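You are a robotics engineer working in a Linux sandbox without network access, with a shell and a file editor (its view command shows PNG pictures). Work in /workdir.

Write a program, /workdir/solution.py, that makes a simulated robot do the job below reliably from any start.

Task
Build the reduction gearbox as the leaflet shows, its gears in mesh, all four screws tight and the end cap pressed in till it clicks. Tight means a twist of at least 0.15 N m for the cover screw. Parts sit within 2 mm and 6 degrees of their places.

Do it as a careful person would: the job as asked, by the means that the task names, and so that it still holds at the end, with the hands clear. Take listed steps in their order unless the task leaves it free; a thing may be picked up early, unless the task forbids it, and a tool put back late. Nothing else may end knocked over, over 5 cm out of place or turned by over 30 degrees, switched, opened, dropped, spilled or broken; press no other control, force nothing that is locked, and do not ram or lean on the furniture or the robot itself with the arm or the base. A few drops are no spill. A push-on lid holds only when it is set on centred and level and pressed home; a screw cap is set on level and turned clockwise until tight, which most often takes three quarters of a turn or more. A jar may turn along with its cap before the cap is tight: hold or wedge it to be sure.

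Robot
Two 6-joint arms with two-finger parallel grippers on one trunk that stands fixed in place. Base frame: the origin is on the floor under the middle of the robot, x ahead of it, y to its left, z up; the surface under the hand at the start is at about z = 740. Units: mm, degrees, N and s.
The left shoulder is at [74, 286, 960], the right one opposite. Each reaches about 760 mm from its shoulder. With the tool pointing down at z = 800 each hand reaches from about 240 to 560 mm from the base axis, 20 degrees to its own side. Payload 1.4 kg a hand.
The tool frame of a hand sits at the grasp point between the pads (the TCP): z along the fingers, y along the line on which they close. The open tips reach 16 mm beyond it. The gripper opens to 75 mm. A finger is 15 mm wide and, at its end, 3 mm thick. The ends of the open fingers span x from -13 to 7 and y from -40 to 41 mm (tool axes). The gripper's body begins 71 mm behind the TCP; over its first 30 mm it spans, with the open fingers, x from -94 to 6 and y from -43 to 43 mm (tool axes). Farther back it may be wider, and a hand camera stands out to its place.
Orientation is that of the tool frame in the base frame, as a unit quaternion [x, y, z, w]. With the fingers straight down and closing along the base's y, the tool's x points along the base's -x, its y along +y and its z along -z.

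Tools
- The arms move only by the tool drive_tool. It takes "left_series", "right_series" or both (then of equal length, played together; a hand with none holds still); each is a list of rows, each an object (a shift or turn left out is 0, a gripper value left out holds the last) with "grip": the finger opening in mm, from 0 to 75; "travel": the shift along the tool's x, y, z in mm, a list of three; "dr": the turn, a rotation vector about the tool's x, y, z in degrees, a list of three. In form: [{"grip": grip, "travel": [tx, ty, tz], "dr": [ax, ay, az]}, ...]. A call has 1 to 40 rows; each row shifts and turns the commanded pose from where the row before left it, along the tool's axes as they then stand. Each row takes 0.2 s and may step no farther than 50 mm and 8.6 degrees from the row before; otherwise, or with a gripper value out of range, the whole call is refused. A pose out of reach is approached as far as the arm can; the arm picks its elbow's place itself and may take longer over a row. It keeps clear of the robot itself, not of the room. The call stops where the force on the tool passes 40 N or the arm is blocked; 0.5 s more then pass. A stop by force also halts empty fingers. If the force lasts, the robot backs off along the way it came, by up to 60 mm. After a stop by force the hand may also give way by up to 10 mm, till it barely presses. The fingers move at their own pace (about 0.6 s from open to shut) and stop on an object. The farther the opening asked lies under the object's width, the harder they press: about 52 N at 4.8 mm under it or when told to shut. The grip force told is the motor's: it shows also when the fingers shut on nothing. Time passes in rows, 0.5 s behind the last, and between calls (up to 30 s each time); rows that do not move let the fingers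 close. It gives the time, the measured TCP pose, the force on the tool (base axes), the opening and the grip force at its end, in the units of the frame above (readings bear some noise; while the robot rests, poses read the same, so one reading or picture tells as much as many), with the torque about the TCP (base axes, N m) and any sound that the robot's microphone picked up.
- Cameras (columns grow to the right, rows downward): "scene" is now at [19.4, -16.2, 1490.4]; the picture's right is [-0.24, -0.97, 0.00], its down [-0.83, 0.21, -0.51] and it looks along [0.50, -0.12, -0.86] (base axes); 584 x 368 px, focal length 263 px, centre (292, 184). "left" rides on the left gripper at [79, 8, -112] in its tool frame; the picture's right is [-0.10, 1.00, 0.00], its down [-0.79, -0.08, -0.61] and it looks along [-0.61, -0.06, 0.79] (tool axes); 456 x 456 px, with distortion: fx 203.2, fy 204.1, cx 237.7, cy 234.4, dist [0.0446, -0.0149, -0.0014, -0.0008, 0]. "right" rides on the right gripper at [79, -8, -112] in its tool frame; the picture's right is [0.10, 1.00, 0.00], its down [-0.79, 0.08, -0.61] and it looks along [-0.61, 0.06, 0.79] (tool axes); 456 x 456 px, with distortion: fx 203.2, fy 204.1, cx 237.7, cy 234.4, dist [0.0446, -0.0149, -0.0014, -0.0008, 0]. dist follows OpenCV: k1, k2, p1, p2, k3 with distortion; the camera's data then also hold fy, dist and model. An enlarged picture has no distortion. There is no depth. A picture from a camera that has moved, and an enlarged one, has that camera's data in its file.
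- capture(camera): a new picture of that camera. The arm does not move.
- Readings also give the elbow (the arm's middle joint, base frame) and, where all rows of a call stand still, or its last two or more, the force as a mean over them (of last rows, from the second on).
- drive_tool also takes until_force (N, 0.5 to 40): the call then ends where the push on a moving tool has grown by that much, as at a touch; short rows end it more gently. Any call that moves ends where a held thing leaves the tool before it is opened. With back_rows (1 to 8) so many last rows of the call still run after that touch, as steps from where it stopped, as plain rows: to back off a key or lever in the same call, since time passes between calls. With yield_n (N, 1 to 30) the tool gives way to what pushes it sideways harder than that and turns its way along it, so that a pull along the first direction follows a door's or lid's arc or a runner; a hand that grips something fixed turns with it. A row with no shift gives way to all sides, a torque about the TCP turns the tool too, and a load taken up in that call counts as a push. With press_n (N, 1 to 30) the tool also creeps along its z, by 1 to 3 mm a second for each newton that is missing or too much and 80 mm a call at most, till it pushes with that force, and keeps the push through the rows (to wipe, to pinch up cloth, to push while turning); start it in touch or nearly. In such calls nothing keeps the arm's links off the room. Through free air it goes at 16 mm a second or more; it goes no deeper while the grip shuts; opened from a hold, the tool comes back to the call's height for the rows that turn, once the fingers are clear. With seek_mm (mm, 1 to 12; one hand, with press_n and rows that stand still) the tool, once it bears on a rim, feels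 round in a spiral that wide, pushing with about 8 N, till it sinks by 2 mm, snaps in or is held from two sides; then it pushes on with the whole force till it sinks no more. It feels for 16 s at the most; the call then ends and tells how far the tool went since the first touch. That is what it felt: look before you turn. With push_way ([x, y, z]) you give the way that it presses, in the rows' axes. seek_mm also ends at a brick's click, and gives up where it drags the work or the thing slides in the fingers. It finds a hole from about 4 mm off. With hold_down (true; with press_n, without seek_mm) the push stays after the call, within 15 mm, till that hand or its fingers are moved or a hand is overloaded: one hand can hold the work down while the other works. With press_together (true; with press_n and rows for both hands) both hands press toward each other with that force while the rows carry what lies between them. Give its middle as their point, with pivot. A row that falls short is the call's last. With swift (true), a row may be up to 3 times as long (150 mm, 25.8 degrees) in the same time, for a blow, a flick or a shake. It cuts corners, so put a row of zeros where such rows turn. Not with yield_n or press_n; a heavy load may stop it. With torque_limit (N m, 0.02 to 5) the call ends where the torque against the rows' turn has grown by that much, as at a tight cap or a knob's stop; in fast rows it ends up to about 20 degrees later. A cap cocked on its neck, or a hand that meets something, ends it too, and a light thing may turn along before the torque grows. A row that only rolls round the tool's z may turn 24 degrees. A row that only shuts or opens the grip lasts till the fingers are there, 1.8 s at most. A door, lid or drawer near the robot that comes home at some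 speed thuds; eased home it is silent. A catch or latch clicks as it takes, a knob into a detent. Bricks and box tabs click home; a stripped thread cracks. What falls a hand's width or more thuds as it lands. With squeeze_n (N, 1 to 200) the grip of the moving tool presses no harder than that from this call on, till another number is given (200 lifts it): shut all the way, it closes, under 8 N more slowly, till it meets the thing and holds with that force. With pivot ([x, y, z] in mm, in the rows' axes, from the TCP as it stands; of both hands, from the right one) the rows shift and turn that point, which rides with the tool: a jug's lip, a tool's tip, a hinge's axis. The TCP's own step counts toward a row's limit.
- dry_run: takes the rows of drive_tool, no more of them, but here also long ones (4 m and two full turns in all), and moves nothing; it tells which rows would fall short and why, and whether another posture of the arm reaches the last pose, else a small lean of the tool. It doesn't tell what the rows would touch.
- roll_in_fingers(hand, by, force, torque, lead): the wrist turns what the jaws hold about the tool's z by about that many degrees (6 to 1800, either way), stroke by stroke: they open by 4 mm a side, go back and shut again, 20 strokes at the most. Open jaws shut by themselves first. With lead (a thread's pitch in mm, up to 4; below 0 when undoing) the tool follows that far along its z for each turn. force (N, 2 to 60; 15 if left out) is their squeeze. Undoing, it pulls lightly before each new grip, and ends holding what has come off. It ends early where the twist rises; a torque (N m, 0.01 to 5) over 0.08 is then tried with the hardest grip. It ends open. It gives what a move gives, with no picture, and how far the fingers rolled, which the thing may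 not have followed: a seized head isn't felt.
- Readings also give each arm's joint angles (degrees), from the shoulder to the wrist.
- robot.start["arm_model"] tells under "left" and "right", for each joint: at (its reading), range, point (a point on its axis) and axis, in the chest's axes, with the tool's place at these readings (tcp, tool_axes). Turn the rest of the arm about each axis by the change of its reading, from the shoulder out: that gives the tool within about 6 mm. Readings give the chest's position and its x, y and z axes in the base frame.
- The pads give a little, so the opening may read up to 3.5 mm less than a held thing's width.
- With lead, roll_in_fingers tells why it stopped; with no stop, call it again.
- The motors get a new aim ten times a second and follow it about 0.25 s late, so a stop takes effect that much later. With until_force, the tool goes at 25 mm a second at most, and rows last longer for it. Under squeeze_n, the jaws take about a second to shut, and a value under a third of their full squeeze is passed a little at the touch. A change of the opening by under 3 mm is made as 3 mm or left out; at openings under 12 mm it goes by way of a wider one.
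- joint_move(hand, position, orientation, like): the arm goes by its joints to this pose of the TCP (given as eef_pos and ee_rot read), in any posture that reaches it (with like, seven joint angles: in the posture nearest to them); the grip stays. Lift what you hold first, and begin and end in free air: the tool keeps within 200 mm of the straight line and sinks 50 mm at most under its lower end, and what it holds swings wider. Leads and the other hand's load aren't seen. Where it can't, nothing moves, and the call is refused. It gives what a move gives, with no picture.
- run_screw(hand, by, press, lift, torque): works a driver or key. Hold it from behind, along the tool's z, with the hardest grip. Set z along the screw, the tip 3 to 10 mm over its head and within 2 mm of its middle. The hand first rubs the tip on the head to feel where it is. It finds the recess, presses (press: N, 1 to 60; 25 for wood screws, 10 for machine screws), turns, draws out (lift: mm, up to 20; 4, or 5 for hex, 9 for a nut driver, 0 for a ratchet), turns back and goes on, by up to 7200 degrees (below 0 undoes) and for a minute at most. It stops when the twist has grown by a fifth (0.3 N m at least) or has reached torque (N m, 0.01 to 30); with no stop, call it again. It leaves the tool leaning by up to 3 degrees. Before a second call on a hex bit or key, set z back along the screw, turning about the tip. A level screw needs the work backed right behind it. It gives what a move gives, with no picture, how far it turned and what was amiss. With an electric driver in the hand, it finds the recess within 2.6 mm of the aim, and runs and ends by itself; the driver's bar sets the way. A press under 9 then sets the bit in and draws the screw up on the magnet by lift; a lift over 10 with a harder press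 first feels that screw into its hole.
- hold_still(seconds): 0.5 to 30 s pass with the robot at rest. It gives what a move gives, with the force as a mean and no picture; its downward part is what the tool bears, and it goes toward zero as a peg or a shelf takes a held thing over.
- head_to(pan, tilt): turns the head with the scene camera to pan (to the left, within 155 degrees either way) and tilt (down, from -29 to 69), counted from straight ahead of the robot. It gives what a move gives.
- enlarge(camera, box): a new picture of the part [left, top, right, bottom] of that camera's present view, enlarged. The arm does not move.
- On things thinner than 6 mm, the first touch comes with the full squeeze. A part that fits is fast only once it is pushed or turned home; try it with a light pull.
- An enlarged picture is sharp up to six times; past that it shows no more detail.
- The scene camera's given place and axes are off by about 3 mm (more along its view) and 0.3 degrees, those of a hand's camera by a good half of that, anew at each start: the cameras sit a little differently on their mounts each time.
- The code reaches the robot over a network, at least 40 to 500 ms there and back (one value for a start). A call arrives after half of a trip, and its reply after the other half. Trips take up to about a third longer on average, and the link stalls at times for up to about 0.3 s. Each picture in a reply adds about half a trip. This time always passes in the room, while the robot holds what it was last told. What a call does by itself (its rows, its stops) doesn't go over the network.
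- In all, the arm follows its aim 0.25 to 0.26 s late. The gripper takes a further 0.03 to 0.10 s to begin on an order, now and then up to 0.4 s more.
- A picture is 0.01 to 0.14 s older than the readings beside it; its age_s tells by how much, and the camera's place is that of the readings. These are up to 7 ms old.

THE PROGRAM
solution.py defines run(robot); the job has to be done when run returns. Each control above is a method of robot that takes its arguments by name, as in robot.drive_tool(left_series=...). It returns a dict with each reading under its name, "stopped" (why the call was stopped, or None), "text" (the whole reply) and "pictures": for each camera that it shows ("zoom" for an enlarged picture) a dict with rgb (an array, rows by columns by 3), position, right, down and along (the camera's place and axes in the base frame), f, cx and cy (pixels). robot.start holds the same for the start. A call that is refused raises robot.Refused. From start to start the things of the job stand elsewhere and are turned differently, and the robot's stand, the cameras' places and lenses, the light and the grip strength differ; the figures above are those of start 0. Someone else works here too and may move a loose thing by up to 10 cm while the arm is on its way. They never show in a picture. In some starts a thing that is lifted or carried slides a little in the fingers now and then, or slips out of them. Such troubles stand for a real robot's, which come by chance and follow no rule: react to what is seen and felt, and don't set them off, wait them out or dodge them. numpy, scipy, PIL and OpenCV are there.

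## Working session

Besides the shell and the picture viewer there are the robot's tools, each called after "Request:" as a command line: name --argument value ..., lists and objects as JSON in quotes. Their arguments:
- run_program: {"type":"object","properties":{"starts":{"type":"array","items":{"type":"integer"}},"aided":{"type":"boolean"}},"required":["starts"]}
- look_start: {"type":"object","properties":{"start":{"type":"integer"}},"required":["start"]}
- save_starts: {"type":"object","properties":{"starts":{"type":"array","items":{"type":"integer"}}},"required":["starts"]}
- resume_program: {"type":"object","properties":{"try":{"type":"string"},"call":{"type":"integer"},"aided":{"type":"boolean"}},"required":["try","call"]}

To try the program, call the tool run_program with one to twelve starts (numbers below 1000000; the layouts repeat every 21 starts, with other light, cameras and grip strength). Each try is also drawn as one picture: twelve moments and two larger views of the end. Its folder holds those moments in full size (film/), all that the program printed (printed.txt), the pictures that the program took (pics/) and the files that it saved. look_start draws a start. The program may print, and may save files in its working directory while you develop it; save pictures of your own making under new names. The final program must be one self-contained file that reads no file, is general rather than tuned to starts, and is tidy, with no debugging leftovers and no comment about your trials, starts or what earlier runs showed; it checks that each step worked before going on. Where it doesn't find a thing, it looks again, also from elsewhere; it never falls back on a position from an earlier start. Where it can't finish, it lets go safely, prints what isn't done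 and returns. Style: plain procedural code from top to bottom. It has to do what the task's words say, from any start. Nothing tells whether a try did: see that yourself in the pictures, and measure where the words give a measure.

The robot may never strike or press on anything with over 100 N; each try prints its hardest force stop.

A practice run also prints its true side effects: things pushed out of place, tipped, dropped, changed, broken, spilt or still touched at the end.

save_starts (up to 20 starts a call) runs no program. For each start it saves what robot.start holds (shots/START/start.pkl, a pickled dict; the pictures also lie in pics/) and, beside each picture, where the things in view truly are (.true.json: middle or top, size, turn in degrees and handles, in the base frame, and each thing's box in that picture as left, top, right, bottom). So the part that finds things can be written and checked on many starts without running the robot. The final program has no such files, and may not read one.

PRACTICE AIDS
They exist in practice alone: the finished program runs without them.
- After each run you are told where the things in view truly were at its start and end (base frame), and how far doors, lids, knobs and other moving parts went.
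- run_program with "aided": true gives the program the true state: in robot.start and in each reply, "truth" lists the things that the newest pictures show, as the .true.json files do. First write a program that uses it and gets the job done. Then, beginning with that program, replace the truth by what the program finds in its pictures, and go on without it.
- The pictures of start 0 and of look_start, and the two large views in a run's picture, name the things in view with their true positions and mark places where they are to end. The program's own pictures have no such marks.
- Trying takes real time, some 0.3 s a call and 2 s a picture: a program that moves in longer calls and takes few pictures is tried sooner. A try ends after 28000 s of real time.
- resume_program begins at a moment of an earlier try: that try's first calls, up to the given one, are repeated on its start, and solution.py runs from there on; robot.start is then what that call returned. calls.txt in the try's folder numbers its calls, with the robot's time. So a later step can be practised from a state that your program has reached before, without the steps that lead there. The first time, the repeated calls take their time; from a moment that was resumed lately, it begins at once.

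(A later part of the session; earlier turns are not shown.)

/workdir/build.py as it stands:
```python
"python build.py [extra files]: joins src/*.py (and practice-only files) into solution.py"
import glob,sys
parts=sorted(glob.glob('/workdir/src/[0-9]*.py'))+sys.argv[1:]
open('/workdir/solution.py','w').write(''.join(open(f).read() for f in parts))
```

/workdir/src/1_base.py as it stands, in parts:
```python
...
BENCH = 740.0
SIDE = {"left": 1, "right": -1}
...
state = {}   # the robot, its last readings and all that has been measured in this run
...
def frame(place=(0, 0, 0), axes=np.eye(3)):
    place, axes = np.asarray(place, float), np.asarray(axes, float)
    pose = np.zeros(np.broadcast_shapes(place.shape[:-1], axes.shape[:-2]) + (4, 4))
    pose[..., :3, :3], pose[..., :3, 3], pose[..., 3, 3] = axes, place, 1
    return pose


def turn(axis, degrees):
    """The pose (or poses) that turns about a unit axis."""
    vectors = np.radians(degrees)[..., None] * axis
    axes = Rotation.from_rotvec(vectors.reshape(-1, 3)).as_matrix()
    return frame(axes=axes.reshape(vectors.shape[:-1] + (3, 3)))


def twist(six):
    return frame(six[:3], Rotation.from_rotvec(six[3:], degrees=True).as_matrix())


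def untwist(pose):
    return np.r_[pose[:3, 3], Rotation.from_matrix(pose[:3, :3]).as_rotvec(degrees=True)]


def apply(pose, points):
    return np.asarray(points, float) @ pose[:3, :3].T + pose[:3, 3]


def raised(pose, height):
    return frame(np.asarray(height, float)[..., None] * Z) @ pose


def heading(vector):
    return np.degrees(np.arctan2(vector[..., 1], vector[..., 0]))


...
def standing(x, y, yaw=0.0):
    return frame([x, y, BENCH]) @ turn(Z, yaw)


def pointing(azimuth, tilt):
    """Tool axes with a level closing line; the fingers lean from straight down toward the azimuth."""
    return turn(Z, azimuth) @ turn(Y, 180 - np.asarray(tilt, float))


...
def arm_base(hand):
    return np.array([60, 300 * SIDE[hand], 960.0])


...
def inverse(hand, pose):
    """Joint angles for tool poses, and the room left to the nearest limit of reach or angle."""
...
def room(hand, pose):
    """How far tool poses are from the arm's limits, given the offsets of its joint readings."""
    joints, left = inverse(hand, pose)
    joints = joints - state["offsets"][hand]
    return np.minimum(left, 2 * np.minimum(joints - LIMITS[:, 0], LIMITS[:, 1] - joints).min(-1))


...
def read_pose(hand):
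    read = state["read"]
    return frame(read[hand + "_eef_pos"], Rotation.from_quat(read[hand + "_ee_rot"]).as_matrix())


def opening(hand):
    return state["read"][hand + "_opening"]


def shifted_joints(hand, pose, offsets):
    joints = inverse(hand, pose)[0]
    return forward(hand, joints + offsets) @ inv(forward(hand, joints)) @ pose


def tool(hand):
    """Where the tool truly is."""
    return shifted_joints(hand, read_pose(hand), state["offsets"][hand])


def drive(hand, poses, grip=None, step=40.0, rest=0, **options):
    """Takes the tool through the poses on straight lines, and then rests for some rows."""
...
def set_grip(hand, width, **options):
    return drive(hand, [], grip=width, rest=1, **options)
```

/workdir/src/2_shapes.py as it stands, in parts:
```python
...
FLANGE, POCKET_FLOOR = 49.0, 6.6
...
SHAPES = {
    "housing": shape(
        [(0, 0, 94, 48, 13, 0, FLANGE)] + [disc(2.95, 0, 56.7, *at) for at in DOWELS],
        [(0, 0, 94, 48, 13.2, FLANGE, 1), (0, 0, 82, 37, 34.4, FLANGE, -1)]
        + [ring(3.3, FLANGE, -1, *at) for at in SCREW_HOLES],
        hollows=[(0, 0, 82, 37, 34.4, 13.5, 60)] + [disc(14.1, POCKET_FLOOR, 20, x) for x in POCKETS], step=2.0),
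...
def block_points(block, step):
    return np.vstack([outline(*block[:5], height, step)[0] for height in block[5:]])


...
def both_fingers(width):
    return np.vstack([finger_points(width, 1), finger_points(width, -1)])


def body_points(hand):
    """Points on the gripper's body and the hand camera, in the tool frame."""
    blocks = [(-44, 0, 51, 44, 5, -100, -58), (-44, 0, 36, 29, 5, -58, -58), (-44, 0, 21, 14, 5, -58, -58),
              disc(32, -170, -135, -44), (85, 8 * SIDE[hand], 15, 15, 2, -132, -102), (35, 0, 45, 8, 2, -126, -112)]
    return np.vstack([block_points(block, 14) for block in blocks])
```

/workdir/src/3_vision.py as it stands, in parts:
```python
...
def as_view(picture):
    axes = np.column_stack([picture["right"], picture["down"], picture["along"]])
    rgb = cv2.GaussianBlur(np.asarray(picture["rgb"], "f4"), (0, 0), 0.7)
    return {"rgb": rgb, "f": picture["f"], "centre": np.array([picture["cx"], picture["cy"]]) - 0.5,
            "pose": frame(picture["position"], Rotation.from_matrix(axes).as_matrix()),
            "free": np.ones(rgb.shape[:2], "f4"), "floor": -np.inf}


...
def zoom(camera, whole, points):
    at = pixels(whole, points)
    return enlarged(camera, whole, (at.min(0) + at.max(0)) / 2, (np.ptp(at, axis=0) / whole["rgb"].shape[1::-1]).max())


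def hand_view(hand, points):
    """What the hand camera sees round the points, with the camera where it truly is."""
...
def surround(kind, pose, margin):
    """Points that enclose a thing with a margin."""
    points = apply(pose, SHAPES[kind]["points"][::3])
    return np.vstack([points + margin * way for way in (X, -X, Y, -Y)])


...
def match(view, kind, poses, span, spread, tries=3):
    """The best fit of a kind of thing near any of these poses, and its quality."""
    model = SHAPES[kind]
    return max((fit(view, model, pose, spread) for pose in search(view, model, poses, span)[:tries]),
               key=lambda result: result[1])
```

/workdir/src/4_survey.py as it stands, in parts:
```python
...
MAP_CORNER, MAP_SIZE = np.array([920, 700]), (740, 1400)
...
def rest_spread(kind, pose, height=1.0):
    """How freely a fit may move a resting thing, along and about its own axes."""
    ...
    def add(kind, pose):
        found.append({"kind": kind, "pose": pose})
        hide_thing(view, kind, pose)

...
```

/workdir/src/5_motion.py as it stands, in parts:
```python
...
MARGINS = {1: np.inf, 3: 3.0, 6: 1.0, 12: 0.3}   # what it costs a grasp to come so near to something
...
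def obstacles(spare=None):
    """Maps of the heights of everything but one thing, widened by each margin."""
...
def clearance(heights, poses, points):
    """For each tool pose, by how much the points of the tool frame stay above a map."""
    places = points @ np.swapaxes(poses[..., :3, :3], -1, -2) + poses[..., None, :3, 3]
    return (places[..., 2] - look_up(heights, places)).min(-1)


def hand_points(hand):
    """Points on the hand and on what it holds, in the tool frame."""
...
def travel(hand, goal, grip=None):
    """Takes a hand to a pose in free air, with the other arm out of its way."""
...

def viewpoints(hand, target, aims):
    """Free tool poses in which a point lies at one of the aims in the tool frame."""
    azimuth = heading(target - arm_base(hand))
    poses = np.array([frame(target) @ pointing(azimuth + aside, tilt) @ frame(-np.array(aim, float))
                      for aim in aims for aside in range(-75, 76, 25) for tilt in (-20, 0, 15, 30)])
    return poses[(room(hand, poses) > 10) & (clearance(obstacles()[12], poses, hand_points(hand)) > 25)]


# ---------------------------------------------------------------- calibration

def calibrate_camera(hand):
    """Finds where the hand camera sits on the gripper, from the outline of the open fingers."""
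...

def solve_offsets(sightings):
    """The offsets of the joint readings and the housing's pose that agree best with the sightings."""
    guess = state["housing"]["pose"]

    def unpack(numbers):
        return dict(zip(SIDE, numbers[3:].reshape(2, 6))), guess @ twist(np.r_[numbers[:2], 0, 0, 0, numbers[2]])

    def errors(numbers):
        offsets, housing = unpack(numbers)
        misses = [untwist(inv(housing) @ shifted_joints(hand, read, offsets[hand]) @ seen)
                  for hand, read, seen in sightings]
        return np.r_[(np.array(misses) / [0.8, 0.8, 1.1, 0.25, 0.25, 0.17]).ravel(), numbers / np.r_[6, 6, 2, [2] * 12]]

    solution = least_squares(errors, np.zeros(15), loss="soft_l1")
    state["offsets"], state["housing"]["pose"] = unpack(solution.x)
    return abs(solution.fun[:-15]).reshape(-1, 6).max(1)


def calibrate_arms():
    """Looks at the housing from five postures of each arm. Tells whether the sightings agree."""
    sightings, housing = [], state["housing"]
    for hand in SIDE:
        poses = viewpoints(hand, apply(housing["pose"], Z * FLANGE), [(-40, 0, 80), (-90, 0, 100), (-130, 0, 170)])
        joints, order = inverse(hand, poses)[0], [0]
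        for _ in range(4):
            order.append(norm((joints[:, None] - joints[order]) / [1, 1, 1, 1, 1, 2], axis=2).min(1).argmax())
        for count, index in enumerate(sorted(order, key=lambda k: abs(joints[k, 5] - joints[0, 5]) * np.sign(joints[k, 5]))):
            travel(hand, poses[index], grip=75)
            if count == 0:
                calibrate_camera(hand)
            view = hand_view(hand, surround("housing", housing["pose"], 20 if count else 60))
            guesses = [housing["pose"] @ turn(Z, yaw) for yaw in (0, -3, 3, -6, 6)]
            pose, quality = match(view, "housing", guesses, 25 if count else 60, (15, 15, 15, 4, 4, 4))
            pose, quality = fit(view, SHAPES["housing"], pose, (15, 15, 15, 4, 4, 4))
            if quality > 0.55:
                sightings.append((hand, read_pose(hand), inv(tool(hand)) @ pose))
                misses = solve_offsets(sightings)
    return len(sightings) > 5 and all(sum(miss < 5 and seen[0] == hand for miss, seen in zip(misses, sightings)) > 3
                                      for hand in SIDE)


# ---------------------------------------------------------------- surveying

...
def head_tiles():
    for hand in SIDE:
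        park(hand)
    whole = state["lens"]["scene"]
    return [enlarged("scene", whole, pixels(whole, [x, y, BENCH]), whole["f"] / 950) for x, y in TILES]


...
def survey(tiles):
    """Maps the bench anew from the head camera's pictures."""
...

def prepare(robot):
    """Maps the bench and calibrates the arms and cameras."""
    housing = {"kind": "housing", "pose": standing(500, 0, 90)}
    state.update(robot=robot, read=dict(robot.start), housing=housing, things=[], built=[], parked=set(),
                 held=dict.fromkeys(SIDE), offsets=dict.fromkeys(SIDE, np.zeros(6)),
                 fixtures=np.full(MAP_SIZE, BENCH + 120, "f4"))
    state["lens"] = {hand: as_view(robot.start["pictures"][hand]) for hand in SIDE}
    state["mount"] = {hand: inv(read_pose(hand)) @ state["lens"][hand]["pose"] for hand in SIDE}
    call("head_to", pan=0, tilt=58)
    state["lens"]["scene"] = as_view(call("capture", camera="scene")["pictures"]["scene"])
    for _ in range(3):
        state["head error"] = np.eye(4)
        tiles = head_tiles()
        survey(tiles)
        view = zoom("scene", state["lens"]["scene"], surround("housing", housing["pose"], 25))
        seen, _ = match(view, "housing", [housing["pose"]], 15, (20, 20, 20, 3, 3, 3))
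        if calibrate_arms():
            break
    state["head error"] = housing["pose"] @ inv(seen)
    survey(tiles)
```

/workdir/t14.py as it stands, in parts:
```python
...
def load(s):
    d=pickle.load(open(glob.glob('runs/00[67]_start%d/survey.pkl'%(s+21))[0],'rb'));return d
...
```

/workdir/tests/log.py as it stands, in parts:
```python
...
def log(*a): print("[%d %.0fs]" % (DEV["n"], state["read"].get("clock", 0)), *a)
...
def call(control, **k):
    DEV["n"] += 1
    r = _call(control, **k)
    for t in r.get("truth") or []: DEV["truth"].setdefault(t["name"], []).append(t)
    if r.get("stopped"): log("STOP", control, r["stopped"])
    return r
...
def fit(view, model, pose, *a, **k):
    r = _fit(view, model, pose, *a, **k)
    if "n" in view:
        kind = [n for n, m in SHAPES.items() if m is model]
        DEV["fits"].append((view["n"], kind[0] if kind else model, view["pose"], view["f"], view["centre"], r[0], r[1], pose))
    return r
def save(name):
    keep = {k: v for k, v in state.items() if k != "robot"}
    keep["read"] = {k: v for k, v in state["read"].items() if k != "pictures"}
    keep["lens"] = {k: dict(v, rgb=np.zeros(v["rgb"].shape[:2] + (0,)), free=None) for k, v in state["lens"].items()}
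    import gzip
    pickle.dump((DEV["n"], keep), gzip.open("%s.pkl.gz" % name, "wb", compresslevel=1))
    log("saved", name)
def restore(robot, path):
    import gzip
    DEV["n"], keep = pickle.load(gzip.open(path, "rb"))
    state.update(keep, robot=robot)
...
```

View /workdir/v/a.png

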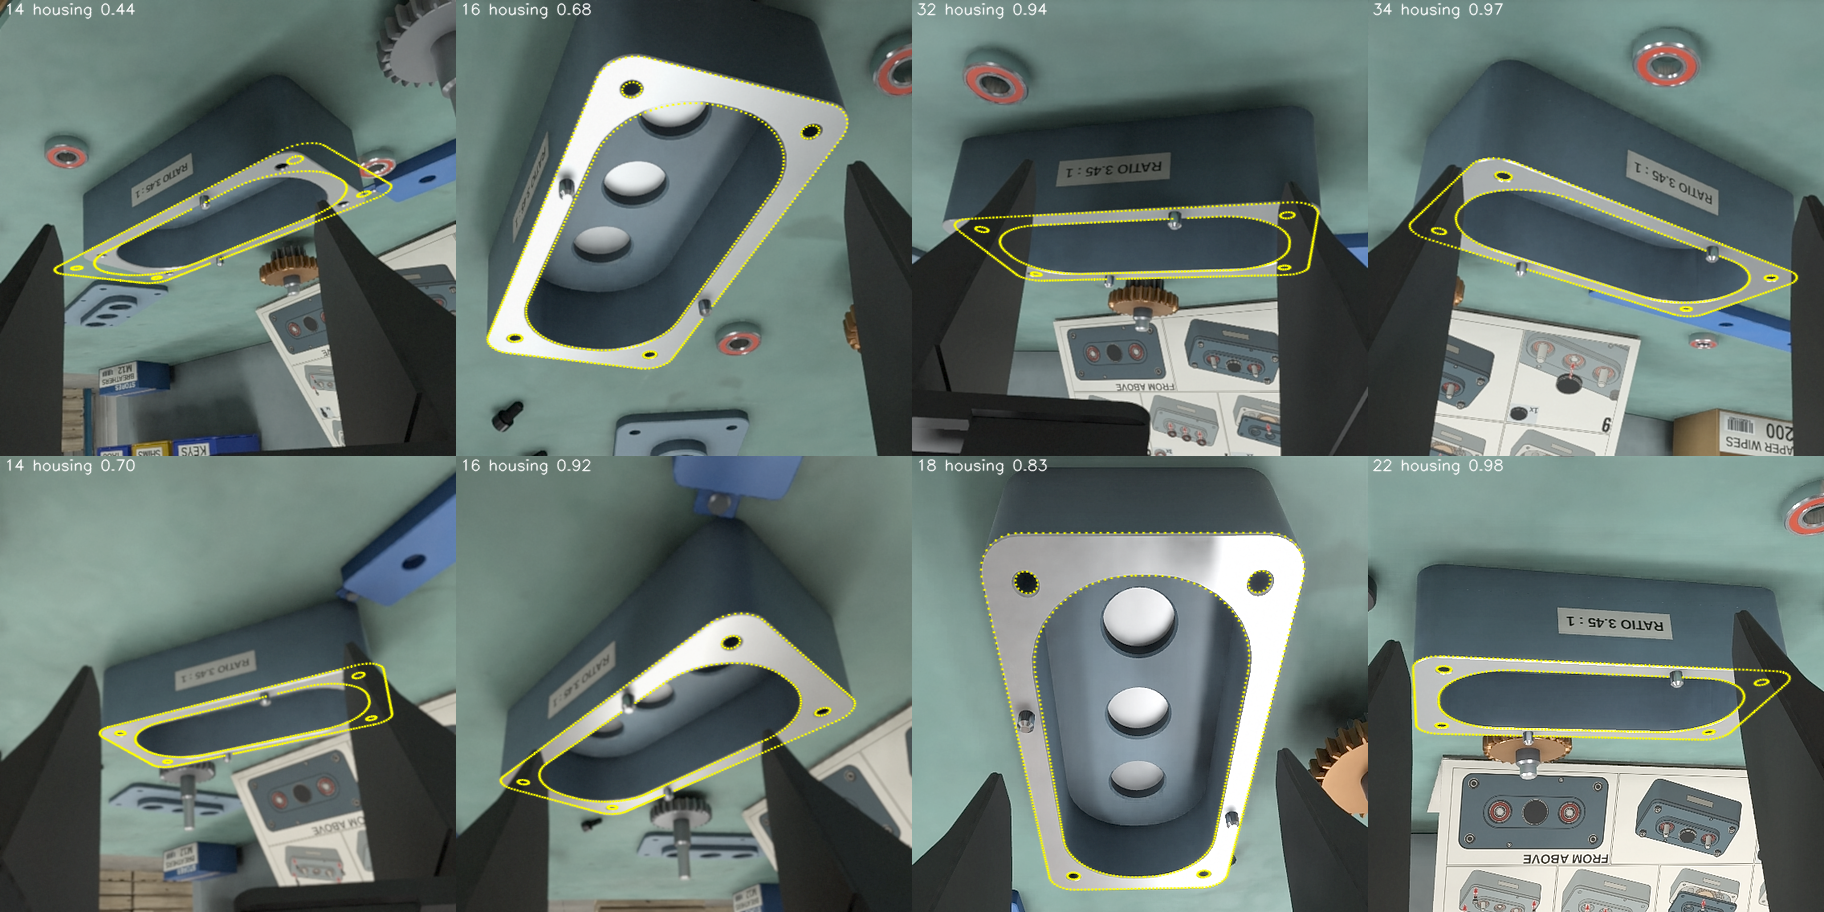

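```bash
cd /workdir; python - <<'E'
s=open('src/5_motion.py').read()
a=s.index('def viewpoints(');b=s.index('# ---------------------------------------------------------------- calibration')
s=s[:a]+'''def viewpoints(hand, target, ranges=(90, 140)):
    """Free tool poses from which the hand camera looks steeply at a point, past the fingers."""
    azimuth = heading(target - arm_base(hand))
    poses = np.array([frame(target) @ pointing(azimuth + aside, tilt) @ frame([-ahead, 0, -far]) for far in ranges
                      for tilt, ahead in ((0, -20), (15, -10), (-20, -20), (30, 10), (45, 35))
                      for aside in (0, 25, -25, 50, -50, 80, -80)])
    return poses[(room(hand, poses) > 10) & (clearance(obstacles()[12], poses, hand_points(hand)) > 25)]


'''+s[b:]
a=s.index('def solve_offsets(');b=s.index('# ---------------------------------------------------------------- surveying')
s=s[:a]+'''def solve_offsets(sightings):
    """Finds the offsets of the joint readings and the housing's pose that agree best with the
    sightings. Gives how far each sighting is off then, in units of the usual scatter."""
    guess, before = state["housing"]["pose"], np.ravel([state["offsets"][hand] for hand in SIDE])

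    def unpack(numbers):
        return dict(zip(SIDE, numbers[3:].reshape(2, 6))), guess @ twist(np.r_[numbers[:2], 0, 0, 0, numbers[2]])

    def errors(numbers):
        offsets, housing = unpack(numbers)
        misses = [untwist(inv(housing) @ shifted_joints(hand, read, offsets[hand]) @ seen)
                  for hand, read, seen in sightings]
        return np.r_[(np.array(misses) / [1, 1, 1.3, 0.35, 0.35, 0.25]).ravel(), numbers[:3] / [5, 5, 1], numbers[3:] / 1.7]

    solution = least_squares(errors, np.r_[0, 0, 0, before], loss="soft_l1")
    state["offsets"], pose = unpack(solution.x)
    return pose, abs(solution.fun[:-15]).reshape(-1, 6).max(1)


def calibrate_arms(hands, looks):
    """Looks at the housing from several postures. Gives its pose, if the sightings agree."""
    sightings, pose = [], state["housing"]["pose"]
    for hand in hands:
        poses = viewpoints(hand, apply(pose, Z * FLANGE))
        if not len(poses):
            return None
        joints, order = inverse(hand, poses)[0], [0]
        while len(order) < looks:
            order.append(norm((joints[:, None] - joints[order]) / [1, 1, 1, 1, 1, 2], axis=2).min(1).argmax())
        for count, index in enumerate(sorted(order, key=lambda k: joints[k, 5])):
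            travel(hand, poses[index], grip=75)
            if hand not in state["calibrated"] and calibrate_camera(hand):
                state["calibrated"].add(hand)
            view = hand_view(hand, surround("housing", pose, 25 if count else 55))
            guesses = [pose @ frame(Z * rise) @ turn(Z, yaw) for rise in (0, -12, 12) for yaw in (0, -4, 4)]
            seen, _ = match(view, "housing", guesses, 25 if count else 55, (15, 15, 15, 4, 4, 4))
            seen, quality = fit(view, SHAPES["housing"], seen, (15, 15, 15, 4, 4, 4))
            if quality > 0.55:
                sightings.append((hand, read_pose(hand), inv(tool(hand)) @ seen))
                pose, misses = solve_offsets(sightings)
        if not sightings or sum(misses[[seen[0] == hand for seen in sightings]] < 4) < looks - 1:
            return None
    return pose


'''+s[b:]
a=s.index('def prepare(')
s=s[:a]+'''def get_bearings(choose_hands, looks):
    """Maps the bench, calibrates some arms on the housing, and fits the head camera to them."""
    housing = state["housing"]
    for _ in range(3):
        tiles = head_tiles()
        survey(tiles)
        view = zoom("scene", state["lens"]["scene"], surround("housing", housing["pose"], 25))
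        view["pose"] = state["head error"] @ view["pose"]
        seen, _ = match(view, "housing", [housing["pose"]], 15, (20, 20, 20, 3, 3, 3))
        pose = calibrate_arms(choose_hands(), looks)
        if pose is not None:
            state["head error"] = pose @ inv(seen) @ state["head error"]
            survey(tiles)
            return True
    return False


def wake(robot):
    state.update(robot=robot, read=dict(robot.start), things=[], built=[], parked=set(), calibrated=set(),
                 housing={"kind": "housing", "pose": standing(500, 0, 90)}, held=dict.fromkeys(SIDE),
                 offsets=dict.fromkeys(SIDE, np.zeros(6)), fixtures=np.full(MAP_SIZE, BENCH + 120, "f4"))
    state["head error"] = np.eye(4)
    state["lens"] = {hand: as_view(robot.start["pictures"][hand]) for hand in SIDE}
    state["mount"] = {hand: inv(read_pose(hand)) @ state["lens"][hand]["pose"] for hand in SIDE}
    call("head_to", pan=0, tilt=58)
    state["lens"]["scene"] = as_view(call("capture", camera="scene")["pictures"]["scene"])
'''
open('src/5_motion.py','w').write(s)
E
cat > src/6_grasps.py <<'E'


# ---------------------------------------------------------------- choosing grasps

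def hold(width, low, tilt, cost=0.0, at=np.eye(4), depth=2.0):
    """A way to hold a thing: the fingers lean by tilt from its axis and reach down to the height low."""
    axes, pad = pointing(0, tilt), np.array([3 * np.clip(tilt / 20, -1, 1), 0, 16 - depth])
    below = min(apply(axes, [[6, 0, 16], [-6, 0, 16]] - pad)[:, 2])
    return {"pose": at @ frame(Z * (low - below)) @ axes @ frame(-pad), "width": width,
            "cost": cost + (tilt / 35) ** 2}


TILTS = (0, 10, 20, 28, 35, 42, -12)
HOLDS = {
    "housing": [hold(11, 22, tilt, at=frame([0, 42.5, 0]) @ turn(Z, way), depth=12) for tilt in TILTS for way in (0, 180)]
    + [hold(12, 24, tilt, 1.5, frame([88, 0, 0]) @ turn(Z, way), depth=12) for tilt in TILTS for way in (90, 270)],
    "cover": [hold(42, 9, tilt, depth=4) for tilt in TILTS]
    + [hold(16.8, 7.5, tilt, 1, frame([x, 0, 0]) @ turn(Z, 90), depth=4) for tilt in TILTS for x in (22.5, -22.5)],
    "bearing": [hold(28, 2.5, tilt) for tilt in TILTS],
    "cap": [hold(34, 4.5, tilt) for tilt in TILTS],
    "cluster": [hold(17.1, 38.5, tilt, depth=3) for tilt in TILTS],
    "output": [hold(11.6, 56, tilt, depth=9) for tilt in TILTS],
    "pinion": [hold(11.6, 56, tilt, depth=9) for tilt in TILTS],
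    "screw": [hold(13, 16.5, tilt) for tilt in TILTS + (48, 55, 62, -25, -35)],
}


def spins(kind):
    """The turns about its own axis that leave a thing the same."""
    return turn(Z, np.arange(0, 360, 180 if SHAPES[kind]["hollows"] else 15))


def effort(hand, poses, width, gap, maps):
    """What it costs to have the hand at tool poses with the fingers a gap wider than shut."""
    reach = np.minimum(room(hand, poses), room(hand, raised(poses, 50)) + 4)
    cost = np.where(reach > 6, np.clip(1 - reach / 40, 0, 1) + abs(inverse(hand, poses)[0][..., 5] / 130) ** 2, np.inf)
    near = np.isfinite(cost)
    fingers = np.vstack([both_fingers(width + 2 * gap), both_fingers(width + 4)])
    extra = np.where(clearance(maps[12], poses[near], body_points(hand)) < 4, np.inf, 0)
    for margin, price in MARGINS.items():
        extra[clearance(maps[margin], poses[near], fingers) < 0] += price
    cost[near] += extra
    return cost


def best_spins(hand, kind, pose, gap, maps):
    """For each way to hold a thing at a pose: the least cost, and the tool pose in the thing's frame for it."""
    costs, grasps = [], []
    for way in HOLDS[kind]:
        choice = spins(kind) @ way["pose"]
        cost = effort(hand, pose @ choice, way["width"], gap, maps)
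        costs.append(cost.min() + way["cost"] / 2)
        grasps.append(choice[cost.argmin()])
    return np.array(costs), grasps


def plan_carry(kind, source, target, maps):
    """The cheapest way for one hand to carry a thing from a pose to another in one grasp."""
    plans = []
    for hand in SIDE:
        putting, releases = best_spins(hand, kind, target, 2.5, maps)
        for gap, price in ((6, 0), (3, 1.5)):
            taking, grasps = best_spins(hand, kind, source, gap, maps)
            k = np.argmin(taking + putting)
            plans.append({"cost": taking[k] + putting[k] + price, "hand": hand, "grasp": grasps[k], "gap": gap,
                          "width": HOLDS[kind][k]["width"], "target": target @ releases[k] @ inv(grasps[k])})
    return min(plans, key=lambda plan: plan["cost"])


# ---------------------------------------------------------------- picking and putting

def look(hand, kind, pose, span, spread=None):
    """Where the hand camera finds a thing that is expected at a pose, or None."""
    view = hand_view(hand, surround(kind, pose, span + 4))
    spread = spread or rest_spread(kind, pose, height=4)
    pose, _ = match(view, kind, [pose], span, spread)
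    pose, quality = fit(view, SHAPES[kind], pose, spread, reaches=(5, 3, 2.5))
    return pose if quality > 0.45 else None


def top_of(kind, pose):
    return max(apply(pose, block_points(block, 3))[:, 2].max() for block in SHAPES[kind]["blocks"])


def pick(thing, plan):
    """Grasps a thing and lifts it a little. Tells whether the hand has it."""
    hand, kind, grasp, pose = plan["hand"], thing["kind"], plan["grasp"], thing["pose"]
    above = top_of(kind, pose) - apply(pose @ grasp, both_fingers(0))[:, 2].min()
    travel(hand, raised(pose @ grasp, above + 35), grip=plan["width"] + 2 * plan["gap"])
    pose = look(hand, kind, pose, 24)
    if pose is None:
        return False
    drive(hand, [raised(pose @ grasp, above + 7)], rest=1)
    pose = look(hand, kind, pose, 6)
    if pose is None:
        return False
    drive(hand, [raised(pose @ grasp, above), pose @ grasp], step=6, until_force=15)
    set_grip(hand, 0)
    state["held"][hand] = (thing, inv(pose) @ tool(hand))
    return True
E
cat > tests/a.py <<'E'
_so = solve_offsets
def solve_offsets(s):
    r = _so(s); log(s[-1][0], "miss", r[1], "off", state["offsets"][s[-1][0]], untwist(r[0])); return r
def F(hand, what=""):
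    r = state["read"]; log(what, "z %.1f" % tool(hand)[2, 3], "F", r[hand + "_contact_force"], r.get(hand + "_mean force"), "T", r[hand + "_wrist_torque"], "open", opening(hand), r[hand + "_grip_force"])
@guarded
def run(robot):
    wake(robot)
    plans = []
    def hands():
        H = state["housing"]
        plans[:] = [plan_carry("housing", H["pose"], H["pose"], obstacles(H))]
        return [plans[0]["hand"]]
    log(get_bearings(hands, 3))
    save("cal1")
    H = state["housing"]; plan = plans[0]; hand = plan["hand"]
    log(plan["cost"], hand, untwist(plan["grasp"]))
    log(pick(H, plan)); F(hand, "gripped")
    call("hold_still", seconds=1); F(hand, "still")
    T = tool(hand)
    for up in (5, 10, 20, 30):
        drive(hand, [raised(T, up)], step=5, rest=3); F(hand, "up %d" % up)
    g = state["held"][hand][1]
    p = look(hand, "housing", tool(hand) @ inv(g), 15, (8, 8, 8, 5, 5, 5))
    if p is not None: log("slip", untwist(g @ inv(tool(hand)) @ p), "pose", untwist(p))
    T2 = frame([-30, 0, 0]) @ T @ inv(g) @ turn(Z, 0) @ g
    drive(hand, [raised(T2, 30)], step=10, rest=3); F(hand, "moved")
    p = look(hand, "housing", tool(hand) @ inv(g), 15, (8, 8, 8, 5, 5, 5))
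    if p is not None: log("slip", untwist(g @ inv(tool(hand)) @ p), "pose", untwist(p))
    drive(hand, [raised(T, 30), T], step=8, rest=3); F(hand, "down")
    set_grip(hand, 25); state["held"][hand] = None
    drive(hand, [raised(T, 60)])
    # touch tests on the flange corner
    Hp = look(hand, "housing", H["pose"], 15, (8, 8, 8, 2, 2, 4))
    log("housing", untwist(Hp))
    set_grip(hand, 0)
    P = raised(T, 27)
    drive(hand, [raised(P, 10)], rest=3); F(hand, "over flange; contact expected at z %.1f" % P[2, 3])
    for uf in (3, 6, 12):
        r = drive(hand, [raised(P, -8)], step=2, until_force=uf); F(hand, "uf %d" % uf); print(r["text"][:400] if uf == 3 else "")
        drive(hand, [raised(P, 10)], rest=3); F(hand, "back")
    for d in (0, -2, -4, -6):
        call("drive_tool", **{hand + "_series": [{"travel": (-Z @ T[:3, :3] * (2 if d else 10)).tolist()}, {}, {}, {}]}); F(hand, "cmd %d" % d)
    drive(hand, [raised(P, 40)], rest=3); F(hand, "back")
E
python build.py tests/log.py tests/a.py; python -c "import solution"
```

```text
(no output)
```

Request:
run_program --starts '[23,26]'

```text
start 23: the program ran to its end; ended at 112 s after 49 calls; force stops 2, the hardest at 40 N; side effects: none; picture: runs/011_start23/film.png
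truly, at the start (base frame, mm): gearbox housing middle [499.0, 4.0, 769.0], turned -90.0 degrees; sealed bearing middle [356.0, -37.0, 744.0], turned -177.0 degrees; sealed bearing middle [471.0, 348.0, 744.0], turned 59.0 degrees; sealed bearing middle [603.0, 122.0, 744.0], turned -168.0 degrees; sealed bearing middle [413.0, 320.0, 744.0], turned 167.0 degrees; sealed bearing middle [456.0, 142.0, 744.0], turned -127.0 degrees; sealed bearing middle [388.0, 78.0, 744.0], turned 67.0 degrees; output shaft middle [394.0, 400.0, 780.0], turned 21.0 degrees; cluster gear shaft middle [612.0, -16.0, 768.0], turned -22.0 degrees; input pinion shaft middle [427.0, 246.0, 780.0], turned 84.0 degrees; gearbox cover middle [719.0, -311.0, 749.0], turned -176.0 degrees; end cap middle [470.0, -126.0, 746.0], turned -100.0 degrees; cover screw middle [556.0, -136.0, 745.0], turned -12.0 degrees; cover screw middle [400.0, -228.0, 756.0], turned -90.0 degrees; cover screw middle [400.0, -272.0, 756.0], turned -90.0 degrees; cover screw middle [330.0, -384.0, 745.0], turned -168.0 degrees
truly, at the end (base frame, mm): gearbox housing middle [483.0, -4.0, 769.0], turned -89.0 degrees; sealed bearing middle [356.0, -37.0, 744.0], turned -177.0 degrees; sealed bearing middle [471.0, 348.0, 744.0], turned 59.0 degrees; sealed bearing middle [603.0, 122.0, 744.0], turned -168.0 degrees; sealed bearing middle [413.0, 320.0, 744.0], turned 167.0 degrees; sealed bearing middle [456.0, 142.0, 744.0], turned -127.0 degrees; sealed bearing middle [388.0, 78.0, 744.0], turned 67.0 degrees; output shaft middle [394.0, 400.0, 780.0], turned 21.0 degrees; cluster gear shaft middle [612.0, -16.0, 768.0], turned -22.0 degrees; input pinion shaft middle [427.0, 246.0, 780.0], turned 84.0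 degrees; gearbox cover middle [719.0, -311.0, 749.0], turned -176.0 degrees; end cap middle [470.0, -126.0, 746.0], turned -100.0 degrees; leaflet middle [836.0, 130.0, 873.0], turned -94.0 degrees
w 5 (right hand): the force on the tool passed its limit at 40 N (the readings are from after the stop); the commanded pose is now the measured one
[31 80s] moved z 782.6 F [-1.5, -2.4, -7.9] [8.89, 6.02, -32.25] T [-0.04, 0.62, 0.08] open 11.1 50.0
[32 80s] slip [ 1.16 -0.01 -2.48 -0.06 -2.09  0.26] pose [486.65  -3.95 741.41  -0.79  -1.53  91.45]
[33 84s] down z 781.8 F [-2.8, -0.3, 3.3] [-2.95, -0.82, 4.07] T [0.08, -0.89, 0.18] open 11.3 49.9
[36 87s] housing [487.06  -6.85 741.04   0.42  -0.52  91.1 ]
[38 91s] over flange; contact expected at z 805.6 z 815.5 F [0.7, -0.1, 1.0] [0.0, -0.32, 0.94] T [0.03, 0.05, 0.04] open 0.0 35.5
[39 92s] STOP drive_tool stopped in row 3 (right hand): the force on the tool changed by as much as was asked; the commanded pose now lies on the row's line, as far along as the tool got
[39 92s] uf 3 z 811.7 F [2.1, 1.0, -0.1] [0.0, -0.32, 0.94] T [0.02, 0.01, -0.03] open 0.0 35.4
clock: 92.5
left_eef_pos: [90.2, 570.2, 1000.1]
left_ee_rot: [-0.66, 0.751, 0.001, -0.001]
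left_contact_force: [-0.2, 0.1, -0.7]
left_wrist_torque: [-0.02, -0.02, -0.01]
left_opening: 75.1
left_grip_force: 0.1
left_joint angles: [-83.5, 9.7, 0.0, 89.5, 80.8, 90.1, -0.8]
left_elbow: [67.0, 364.0, 1220.0]
right_eef_pos: [453.7, 3.3, 811.7]
right_ee_rot: [-0.68, 0.711, 0.134, 0.122]
right_contact_for
[40 94s] back z 815.2 F [2.6, 0.4, 0.3] [1.54, 1.34, -0.65] T [-0.03, -0.02, 0.0] open 0.0 35.5
[41 96s] STOP drive_tool stopped in row 6 (right hand): the force on the tool changed by as much as was asked; the commanded pose now lies on the row's line, as far along as the tool got
[41 96s] uf 6 z 808.8 F [0.2, -0.7, -1.2] [1.54, 1.34, -0.65] T [-0.02, -0.04, 0.01] open 0.0 35.7

[42 98s] back z 814.5 F [0.9, 0.1, -0.8] [1.11, 0.52, -1.44] T [0.02, 0.01, 0.01] open 0.0 35.5
[43 101s] uf 12 z 801.1 F [0.1, -0.5, 0.4] [1.11, 0.52, -1.44] T [-0.01, 0.01, 0.02] open 0.0 35.1

[44 103s] back z 813.8 F [-0.9, -0.5, -0.9] [-1.95, -1.36, -0.33] T [-0.03, 0.01, 0.0] open 0.0 35.2
[45 104s] cmd 0 z 805.4 F [-2.6, -2.3, 0.2] [-2.03, -1.57, 0.66] T [-0.01, 0.01, 0.0] open 0.0 35.5
[46 106s] cmd -2 z 802.9 F [1.7, 0.9, 0.1] [0.92, 0.58, 0.38] T [-0.01, 0.01, 0.03] open 0.0 35.1
[47 108s] cmd -4 z 801.5 F [-2.5, -0.6, 0.4] [-2.43, -1.76, 0.63] T [-0.01, 0.0, 0.0] open 0.0 35.3
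[48 110s] cmd -6 z 799.9 F [0.9, 0.8, 0.7] [0.06, -0.22, 1.08] T [0.02, 0.01, 0.02] open 0.0 35.3
[49 112s] back z 842.7 F [0.8, 0.6, -1.5] [0.36, 0.29, -1.13] T [0.05, 0.02, 0.02] open 0.0 34.9

start 26: the program ran to its end; ended at 73 s after 36 calls; force stops 2, the hardest at 40 N; side effects: none; picture: runs/011_start26/film.png
truly, at the start (base frame, mm): gearbox housing middle [682.0, -65.0, 769.0], turned -43.0 degrees; sealed bearing middle [499.0, 51.0, 744.0], turned -63.0 degrees; sealed bearing middle [412.0, 68.0, 744.0], turned 170.0 degrees; sealed bearing middle [563.0, 217.0, 744.0], turned -121.0 degrees; sealed bearing middle [619.0, 341.0, 744.0], turned 72.0 degrees; sealed bearing middle [783.0, 262.0, 744.0], turned -81.0 degrees; sealed bearing middle [445.0, 220.0, 744.0], turned -6.0 degrees; output shaft middle [763.0, 90.0, 780.0], turned 96.0 degrees; cluster gear shaft middle [517.0, 75.0, 768.0], turned -122.0 degrees; input pinion shaft middle [508.0, 284.0, 780.0], turned -166.0 degrees; gearbox cover middle [688.0, -358.0, 749.0], turned -80.0 degrees; end cap middle [532.0, -14.0, 746.0], turned -160.0 degrees; cover screw middle [550.0, -165.0, 745.0], turned -17.0 degrees; cover screw middle [534.0, -281.0, 746.0], turned 27.0 degrees; cover screw middle [473.0, -315.0, 746.0], turned 44.0 degrees; cover screw middle [474.0, -365.0, 745.0], turned -112.0 degrees
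truly, at the end (base frame, mm): gearbox housing middle [656.0, -71.0, 769.0], turned -44.0 degrees; sealed bearing middle [499.0, 51.0, 744.0], turned -63.0 degrees; sealed bearing middle [412.0, 68.0, 744.0], turned 170.0 degrees; sealed bearing middle [563.0, 217.0, 744.0], turned -121.0 degrees; sealed bearing middle [619.0, 341.0, 744.0], turned 72.0 degrees; sealed bearing middle [783.0, 262.0, 744.0], turned -81.0 degrees; sealed bearing middle [445.0, 220.0, 744.0], turned -6.0 degrees; output shaft middle [763.0, 90.0, 780.0], turned 96.0 degrees; cluster gear shaft middle [517.0, 75.0, 768.0], turned -122.0 degrees; input pinion shaft middle [508.0, 284.0, 780.0], turned -166.0 degrees; gearbox cover middle [688.0, -358.0, 749.0], turned -80.0 degrees; end cap middle [532.0, -14.0, 746.0], turned -160.0 degrees; cover screw middle [550.0, -165.0, 745.0], turned -17.0 degrees; cover screw middle [534.0, -281.0, 746.0], turned 27.0 degrees; cover screw middle [473.0, -315.0, 746.0], turned 44.0 degrees; cover screw middle [474.0, -365.0, 745.0], turned -112.0 degrees
.     0.   137.28]
[18 36s] right miss [0.35 0.65 0.44] off [ 0.33 -0.24  0.75 -0.33  1.77  0.47] [682.7  -68.64 740.     0.     0.   136.85]
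[18 36s] True
[18 36s] saved cal1
[18 36s] 3.5267757103930224 right [ 88.     0.45  39.91 102.8  102.8  -39.46]
[24 57s] True
[24 57s] gripped z 780.8 F [8.3, 3.4, 1.2] [-0.53, -0.82, 0.75] T [-0.15, 0.57, 0.26] open 14.6 57.6
[25 59s] still z 780.4 F [3.2, 0.6, 1.0] [3.93, 1.16, 1.58] T [-0.07, 0.37, 0.2] open 14.6 58.3
[26 60s] up 5 z 781.3 F [-2.3, -1.9, -3.5] [-3.41, -1.87, -4.12] T [0.23, 0.17, 0.27] open 14.6 58.1
[27 62s] up 10 z 783.7 F [10.7, 4.3, -12.2] [11.66, 4.97, -12.76] T [0.44, 0.27, 0.3] open 14.6 57.9
[28 64s] up 20 z 786.5 F [7.0, 2.1, -20.8] [5.11, 1.28, -20.57] T [0.56, 0.09, 0.75] open 14.4 57.9
[29 65s] STOP drive_tool stopped in row 5 (right hand): the force on the tool passed its limit at 40 N (the readings are from after the stop); the commanded pose is now the measured one
[29 65s] up 30 z 782.8 F [11.5, 3.6, -3.3] [5.11, 1.28, -20.57] T [0.1, 0.16, 0.27] open 14.4 57.9
[30 65s] slip [ 1.68  3.95  2.02 -3.27  0.1   2.16] pose [665.86 -79.1  744.37   1.51   1.22 141.86]
[31 67s] STOP drive_tool stopped in row 5 (right hand): the force on the tool passed its limit at 40 N (the readings are from after the stop); the commanded pose is now the measured one
[31 67s] moved z 783.3 F [-3.9, -1.8, -4.2] [5.11, 1.28, -20.57] T [0.22, -0.22, -0.03] open 14.4 57.9
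[32 67s] slip [ 6.7  13.83  1.87 -1.38 -0.46  2.86] pose [634.81 -84.98 745.8    2.14   2.19 141.23]
[33 71s] down z 780.5 F [-14.8, -3.6, 13.2] [-15.03, -4.03, 13.86] T [-0.82, -0.51, -0.53] open 14.6 58.7
Traceback (most recent call last):
  File "solution.py", line 1031, in run
    try: f(robot)
         ~^^^^^^^
  File "solution.py", line 1069, in run
    log("housing", untwist(Hp))
                   ~~~~~~~^^^^
  File "solution.py", line 42, in untwist
    return np.r_[pose[:3, 3], Rotation.from_matrix(pose[:3, :3]).as_rotvec(degrees=True)]
                 ~~~~^^^^^^^
TypeError: 'NoneType' object is not subscriptable
Traceback (most recent call last):
  File "solution.py", line 1031, in run
    try: f(robot)
         ~^^^^^^^
  File "solution.py", line 1069, in run
    log("housing", untwist(Hp))
                   ~~~~~~~^^^^
  File "solution.py", line 42, in untwist
    return np.r_[pose[:3, 3], Rotation.from_matrix(pose[:3, :3]).as_rotvec(degrees=True)]
                 ~~~~^^^^^^^
TypeError: 'NoneType' object is not subscriptable
```

```bash
cd /workdir; head -22 runs/011_start23/printed.txt | cut -c1-250
```

```text
[14 34s] right miss [0.33] off [ 0.48 -0.13  0.09 -0.99  1.23 -1.93] [502.99   3.21 740.     0.     0.    89.95]
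[16 39s] right miss [0.7  0.34] off [ 0.26  0.05  0.03 -0.93  0.86 -2.19] [502.9    3.04 740.     0.     0.    90.06]
[18 43s] right miss [0.72 0.57 0.49] off [ 0.2  -0.2   0.41 -1.02  0.82 -2.38] [502.46   2.45 740.     0.     0.    90.19]
[18 43s] True
[18 43s] saved cal1
[18 43s] 0.6491236295822631 right [  1.45  42.5   39.09   0.   160.     0.  ]
[24 67s] True
[24 67s] gripped z 778.6 F [-0.9, -0.7, 1.3] [0.32, -0.47, 1.67] T [-0.32, 0.7, 0.02] open 11.1 49.3
[25 69s] still z 778.6 F [0.1, -0.9, 2.0] [0.13, -0.54, 2.26] T [-0.3, 0.82, 0.09] open 11.1 49.3
[26 71s] up 5 z 779.6 F [-3.2, -2.7, -4.0] [-2.91, -2.7, -5.05] T [-0.17, 0.84, 0.08] open 11.1 50.1
[27 73s] up 10 z 781.5 F [-0.5, -0.7, -17.8] [0.03, -0.69, -17.33] T [-0.09, 0.75, -0.04] open 11.1 50.1
[28 75s] up 20 z 785.4 F [7.8, 5.2, -31.2] [8.89, 6.02, -32.25] T [0.06, 0.35, 0.11] open 11.1 49.6
[29 77s] STOP drive_tool stopped in row 4 (right hand): the force on the tool passed its limit at 40 N (the readings are from after the stop); the commanded pose is now the measured one
[29 77s] up 30 z 783.3 F [0.8, 1.3, -8.9] [8.89, 6.02, -32.25] T [0.38, -0.8, -0.01] open 11.3 50.3
[30 77s] slip [ 1.37 -1.54  0.06 -2.37 -2.64 -1.  ] pose [492.55  -5.05 742.62  -0.58  -1.13  91.44]
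[31 80s] STOP drive_tool stopped in row 5 (right hand): the force on the tool passed its limit at 40 N (the readings are from after the stop); the commanded pose is now the measured one
[31 80s] moved z 782.6 F [-1.5, -2.4, -7.9] [8.89, 6.02, -32.25] T [-0.04, 0.62, 0.08] open 11.1 50.0
[32 80s] slip [ 1.16 -0.01 -2.48 -0.06 -2.09  0.26] pose [486.65  -3.95 741.41  -0.79  -1.53  91.45]
[33 84s] down z 781.8 F [-2.8, -0.3, 3.3] [-2.95, -0.82, 4.07] T [0.08, -0.89, 0.18] open 11.3 49.9
[36 87s] housing [487.06  -6.85 741.04   0.42  -0.52  91.1 ]
[38 91s] over flange; contact expected at z 805.6 z 815.5 F [0.7, -0.1, 1.0] [0.0, -0.32, 0.94] T [0.03, 0.05, 0.04] open 0.0 35.5
[39 92s] STOP drive_tool stopped in row 3 (right hand): the force on the tool changed by as much as was asked; the commanded pose now lies on the row's line, as far along as the tool got
```

View /workdir/runs/011_start23/film.png

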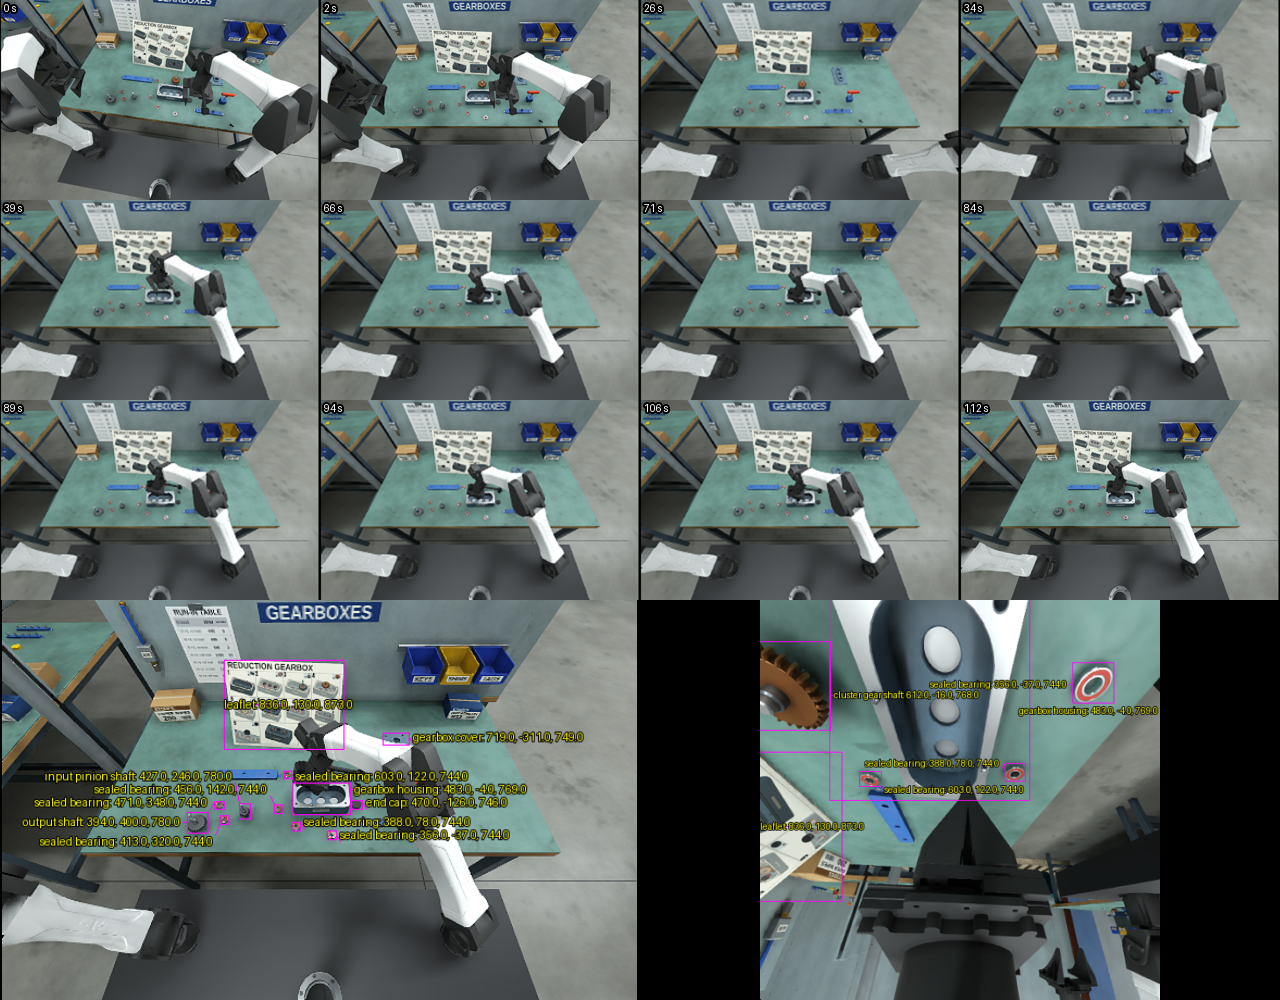

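```bash
cd /workdir; cat >> tests/log.py <<'E'
def F(hand, what=""):
    r = state["read"]; log(what, "at", tool(hand)[:3, 3].round(1), "F", r[hand + "_contact_force"], "mean", r.get(hand + "_mean force"), "T", r[hand + "_wrist_torque"], "open", opening(hand), r[hand + "_grip_force"])
def push(hand, shift, n=1, rest=3, spin=(0, 0, 0), **k):
    R = read_pose(hand)[:3, :3]
    return call("drive_tool", **{hand + "_series": [{"travel": (np.array(shift, float) @ R / n).tolist(), "dr": (np.array(spin, float) @ R / n).tolist()}] * n + [{}] * rest}, **k)
E
cat > tests/a.py <<'E'
@guarded
def run(robot):
    restore(robot, "/workdir/runs/011_start23/cal1.pkl.gz")
    H = state["housing"]; plan = plan_carry("housing", H["pose"], H["pose"], obstacles(H)); hand = plan["hand"]
    log(pick(H, plan)); F(hand, "gripped"); save("gripped")
    g = state["held"][hand][1]
    def slip():
        p = look(hand, "housing", tool(hand) @ inv(g), 15, (8, 8, 8, 5, 5, 5))
        if p is not None: log("slip", untwist(g @ inv(tool(hand)) @ p), "pose", untwist(p))
    for k in range(5):
        push(hand, [-8, 0, 0], 2); F(hand, "pull")
    slip()
    push(hand, [0, 0, 8], 2); F(hand, "up")
    for k in range(3):
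        push(hand, [-8, 0, 0], 2); F(hand, "pull")
    slip()
    for k in range(3):
        push(hand, [0, -10, 0], 2); F(hand, "side")
    slip()
    for k in range(3):
        push(hand, [0, 0, 0], 2, spin=[0, 0, 10]); F(hand, "spin")
    slip()
    set_grip(hand, 25); state["held"][hand] = None
    drive(hand, [raised(tool(hand), 60)])
E
python build.py tests/log.py tests/a.py; python -c "import solution"; python - <<'E'
import pickle,glob
for s in range(21,41):
    d=pickle.load(open(glob.glob('/workdir/runs/00[67]_start%d/survey.pkl'%s)[0],'rb'))
    print(s%21,[(t['centre'][:2],t['yaw']) for t in d['truth'] if t['name'] in('gearbox housing','gearbox cover','red hex key')])
E
```

```text
0 [([469.0, -63.0], 88.0), ([607.0, -382.0], 105.0)]
1 [([508.0, 82.0], -174.0), ([571.0, -267.0], 102.0)]
2 [([499.0, 4.0], -90.0), ([719.0, -311.0], -176.0)]
3 [([465.0, -74.0], -94.0), ([580.0, -307.0], 110.0)]
4 [([503.0, -191.0], 61.0), ([571.0, -392.0], -3.0)]
5 [([682.0, -65.0], -43.0), ([688.0, -358.0], -80.0)]
6 [([528.0, -198.0], 24.0), ([605.0, -433.0], -59.0)]
7 [([486.0, -152.0], -103.0), ([554.0, -372.0], 102.0)]
8 [([443.0, 28.0], -39.0), ([578.0, -262.0], 95.0)]
9 [([545.0, -88.0], 89.0), ([663.0, -434.0], -122.0)]
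10 [([493.0, -13.0], -40.0), ([601.0, -273.0], -84.0)]
11 [([475.0, -192.0], 89.0), ([571.0, -444.0], 79.0)]
12 [([431.0, -288.0], 92.0), ([593.0, -308.0], 88.0)]
13 [([578.0, -44.0], -85.0), ([643.0, -308.0], 77.0)]
14 [([380.0, 93.0], -89.0), ([655.0, -59.0], 86.0)]
15 [([492.0, -133.0], -141.0), ([700.0, -443.0], -176.0)]
16 [([592.0, 43.0], -124.0), ([729.0, -290.0], 0.0)]
17 [([524.0, -184.0], -92.0), ([649.0, -220.0], 96.0), ([490.0, -490.0], -90.0)]
18 [([359.0, -50.0], 128.0), ([611.0, -375.0], 95.0)]
19 [([537.0, -139.0], 94.0), ([635.0, -365.0], -101.0)]
```

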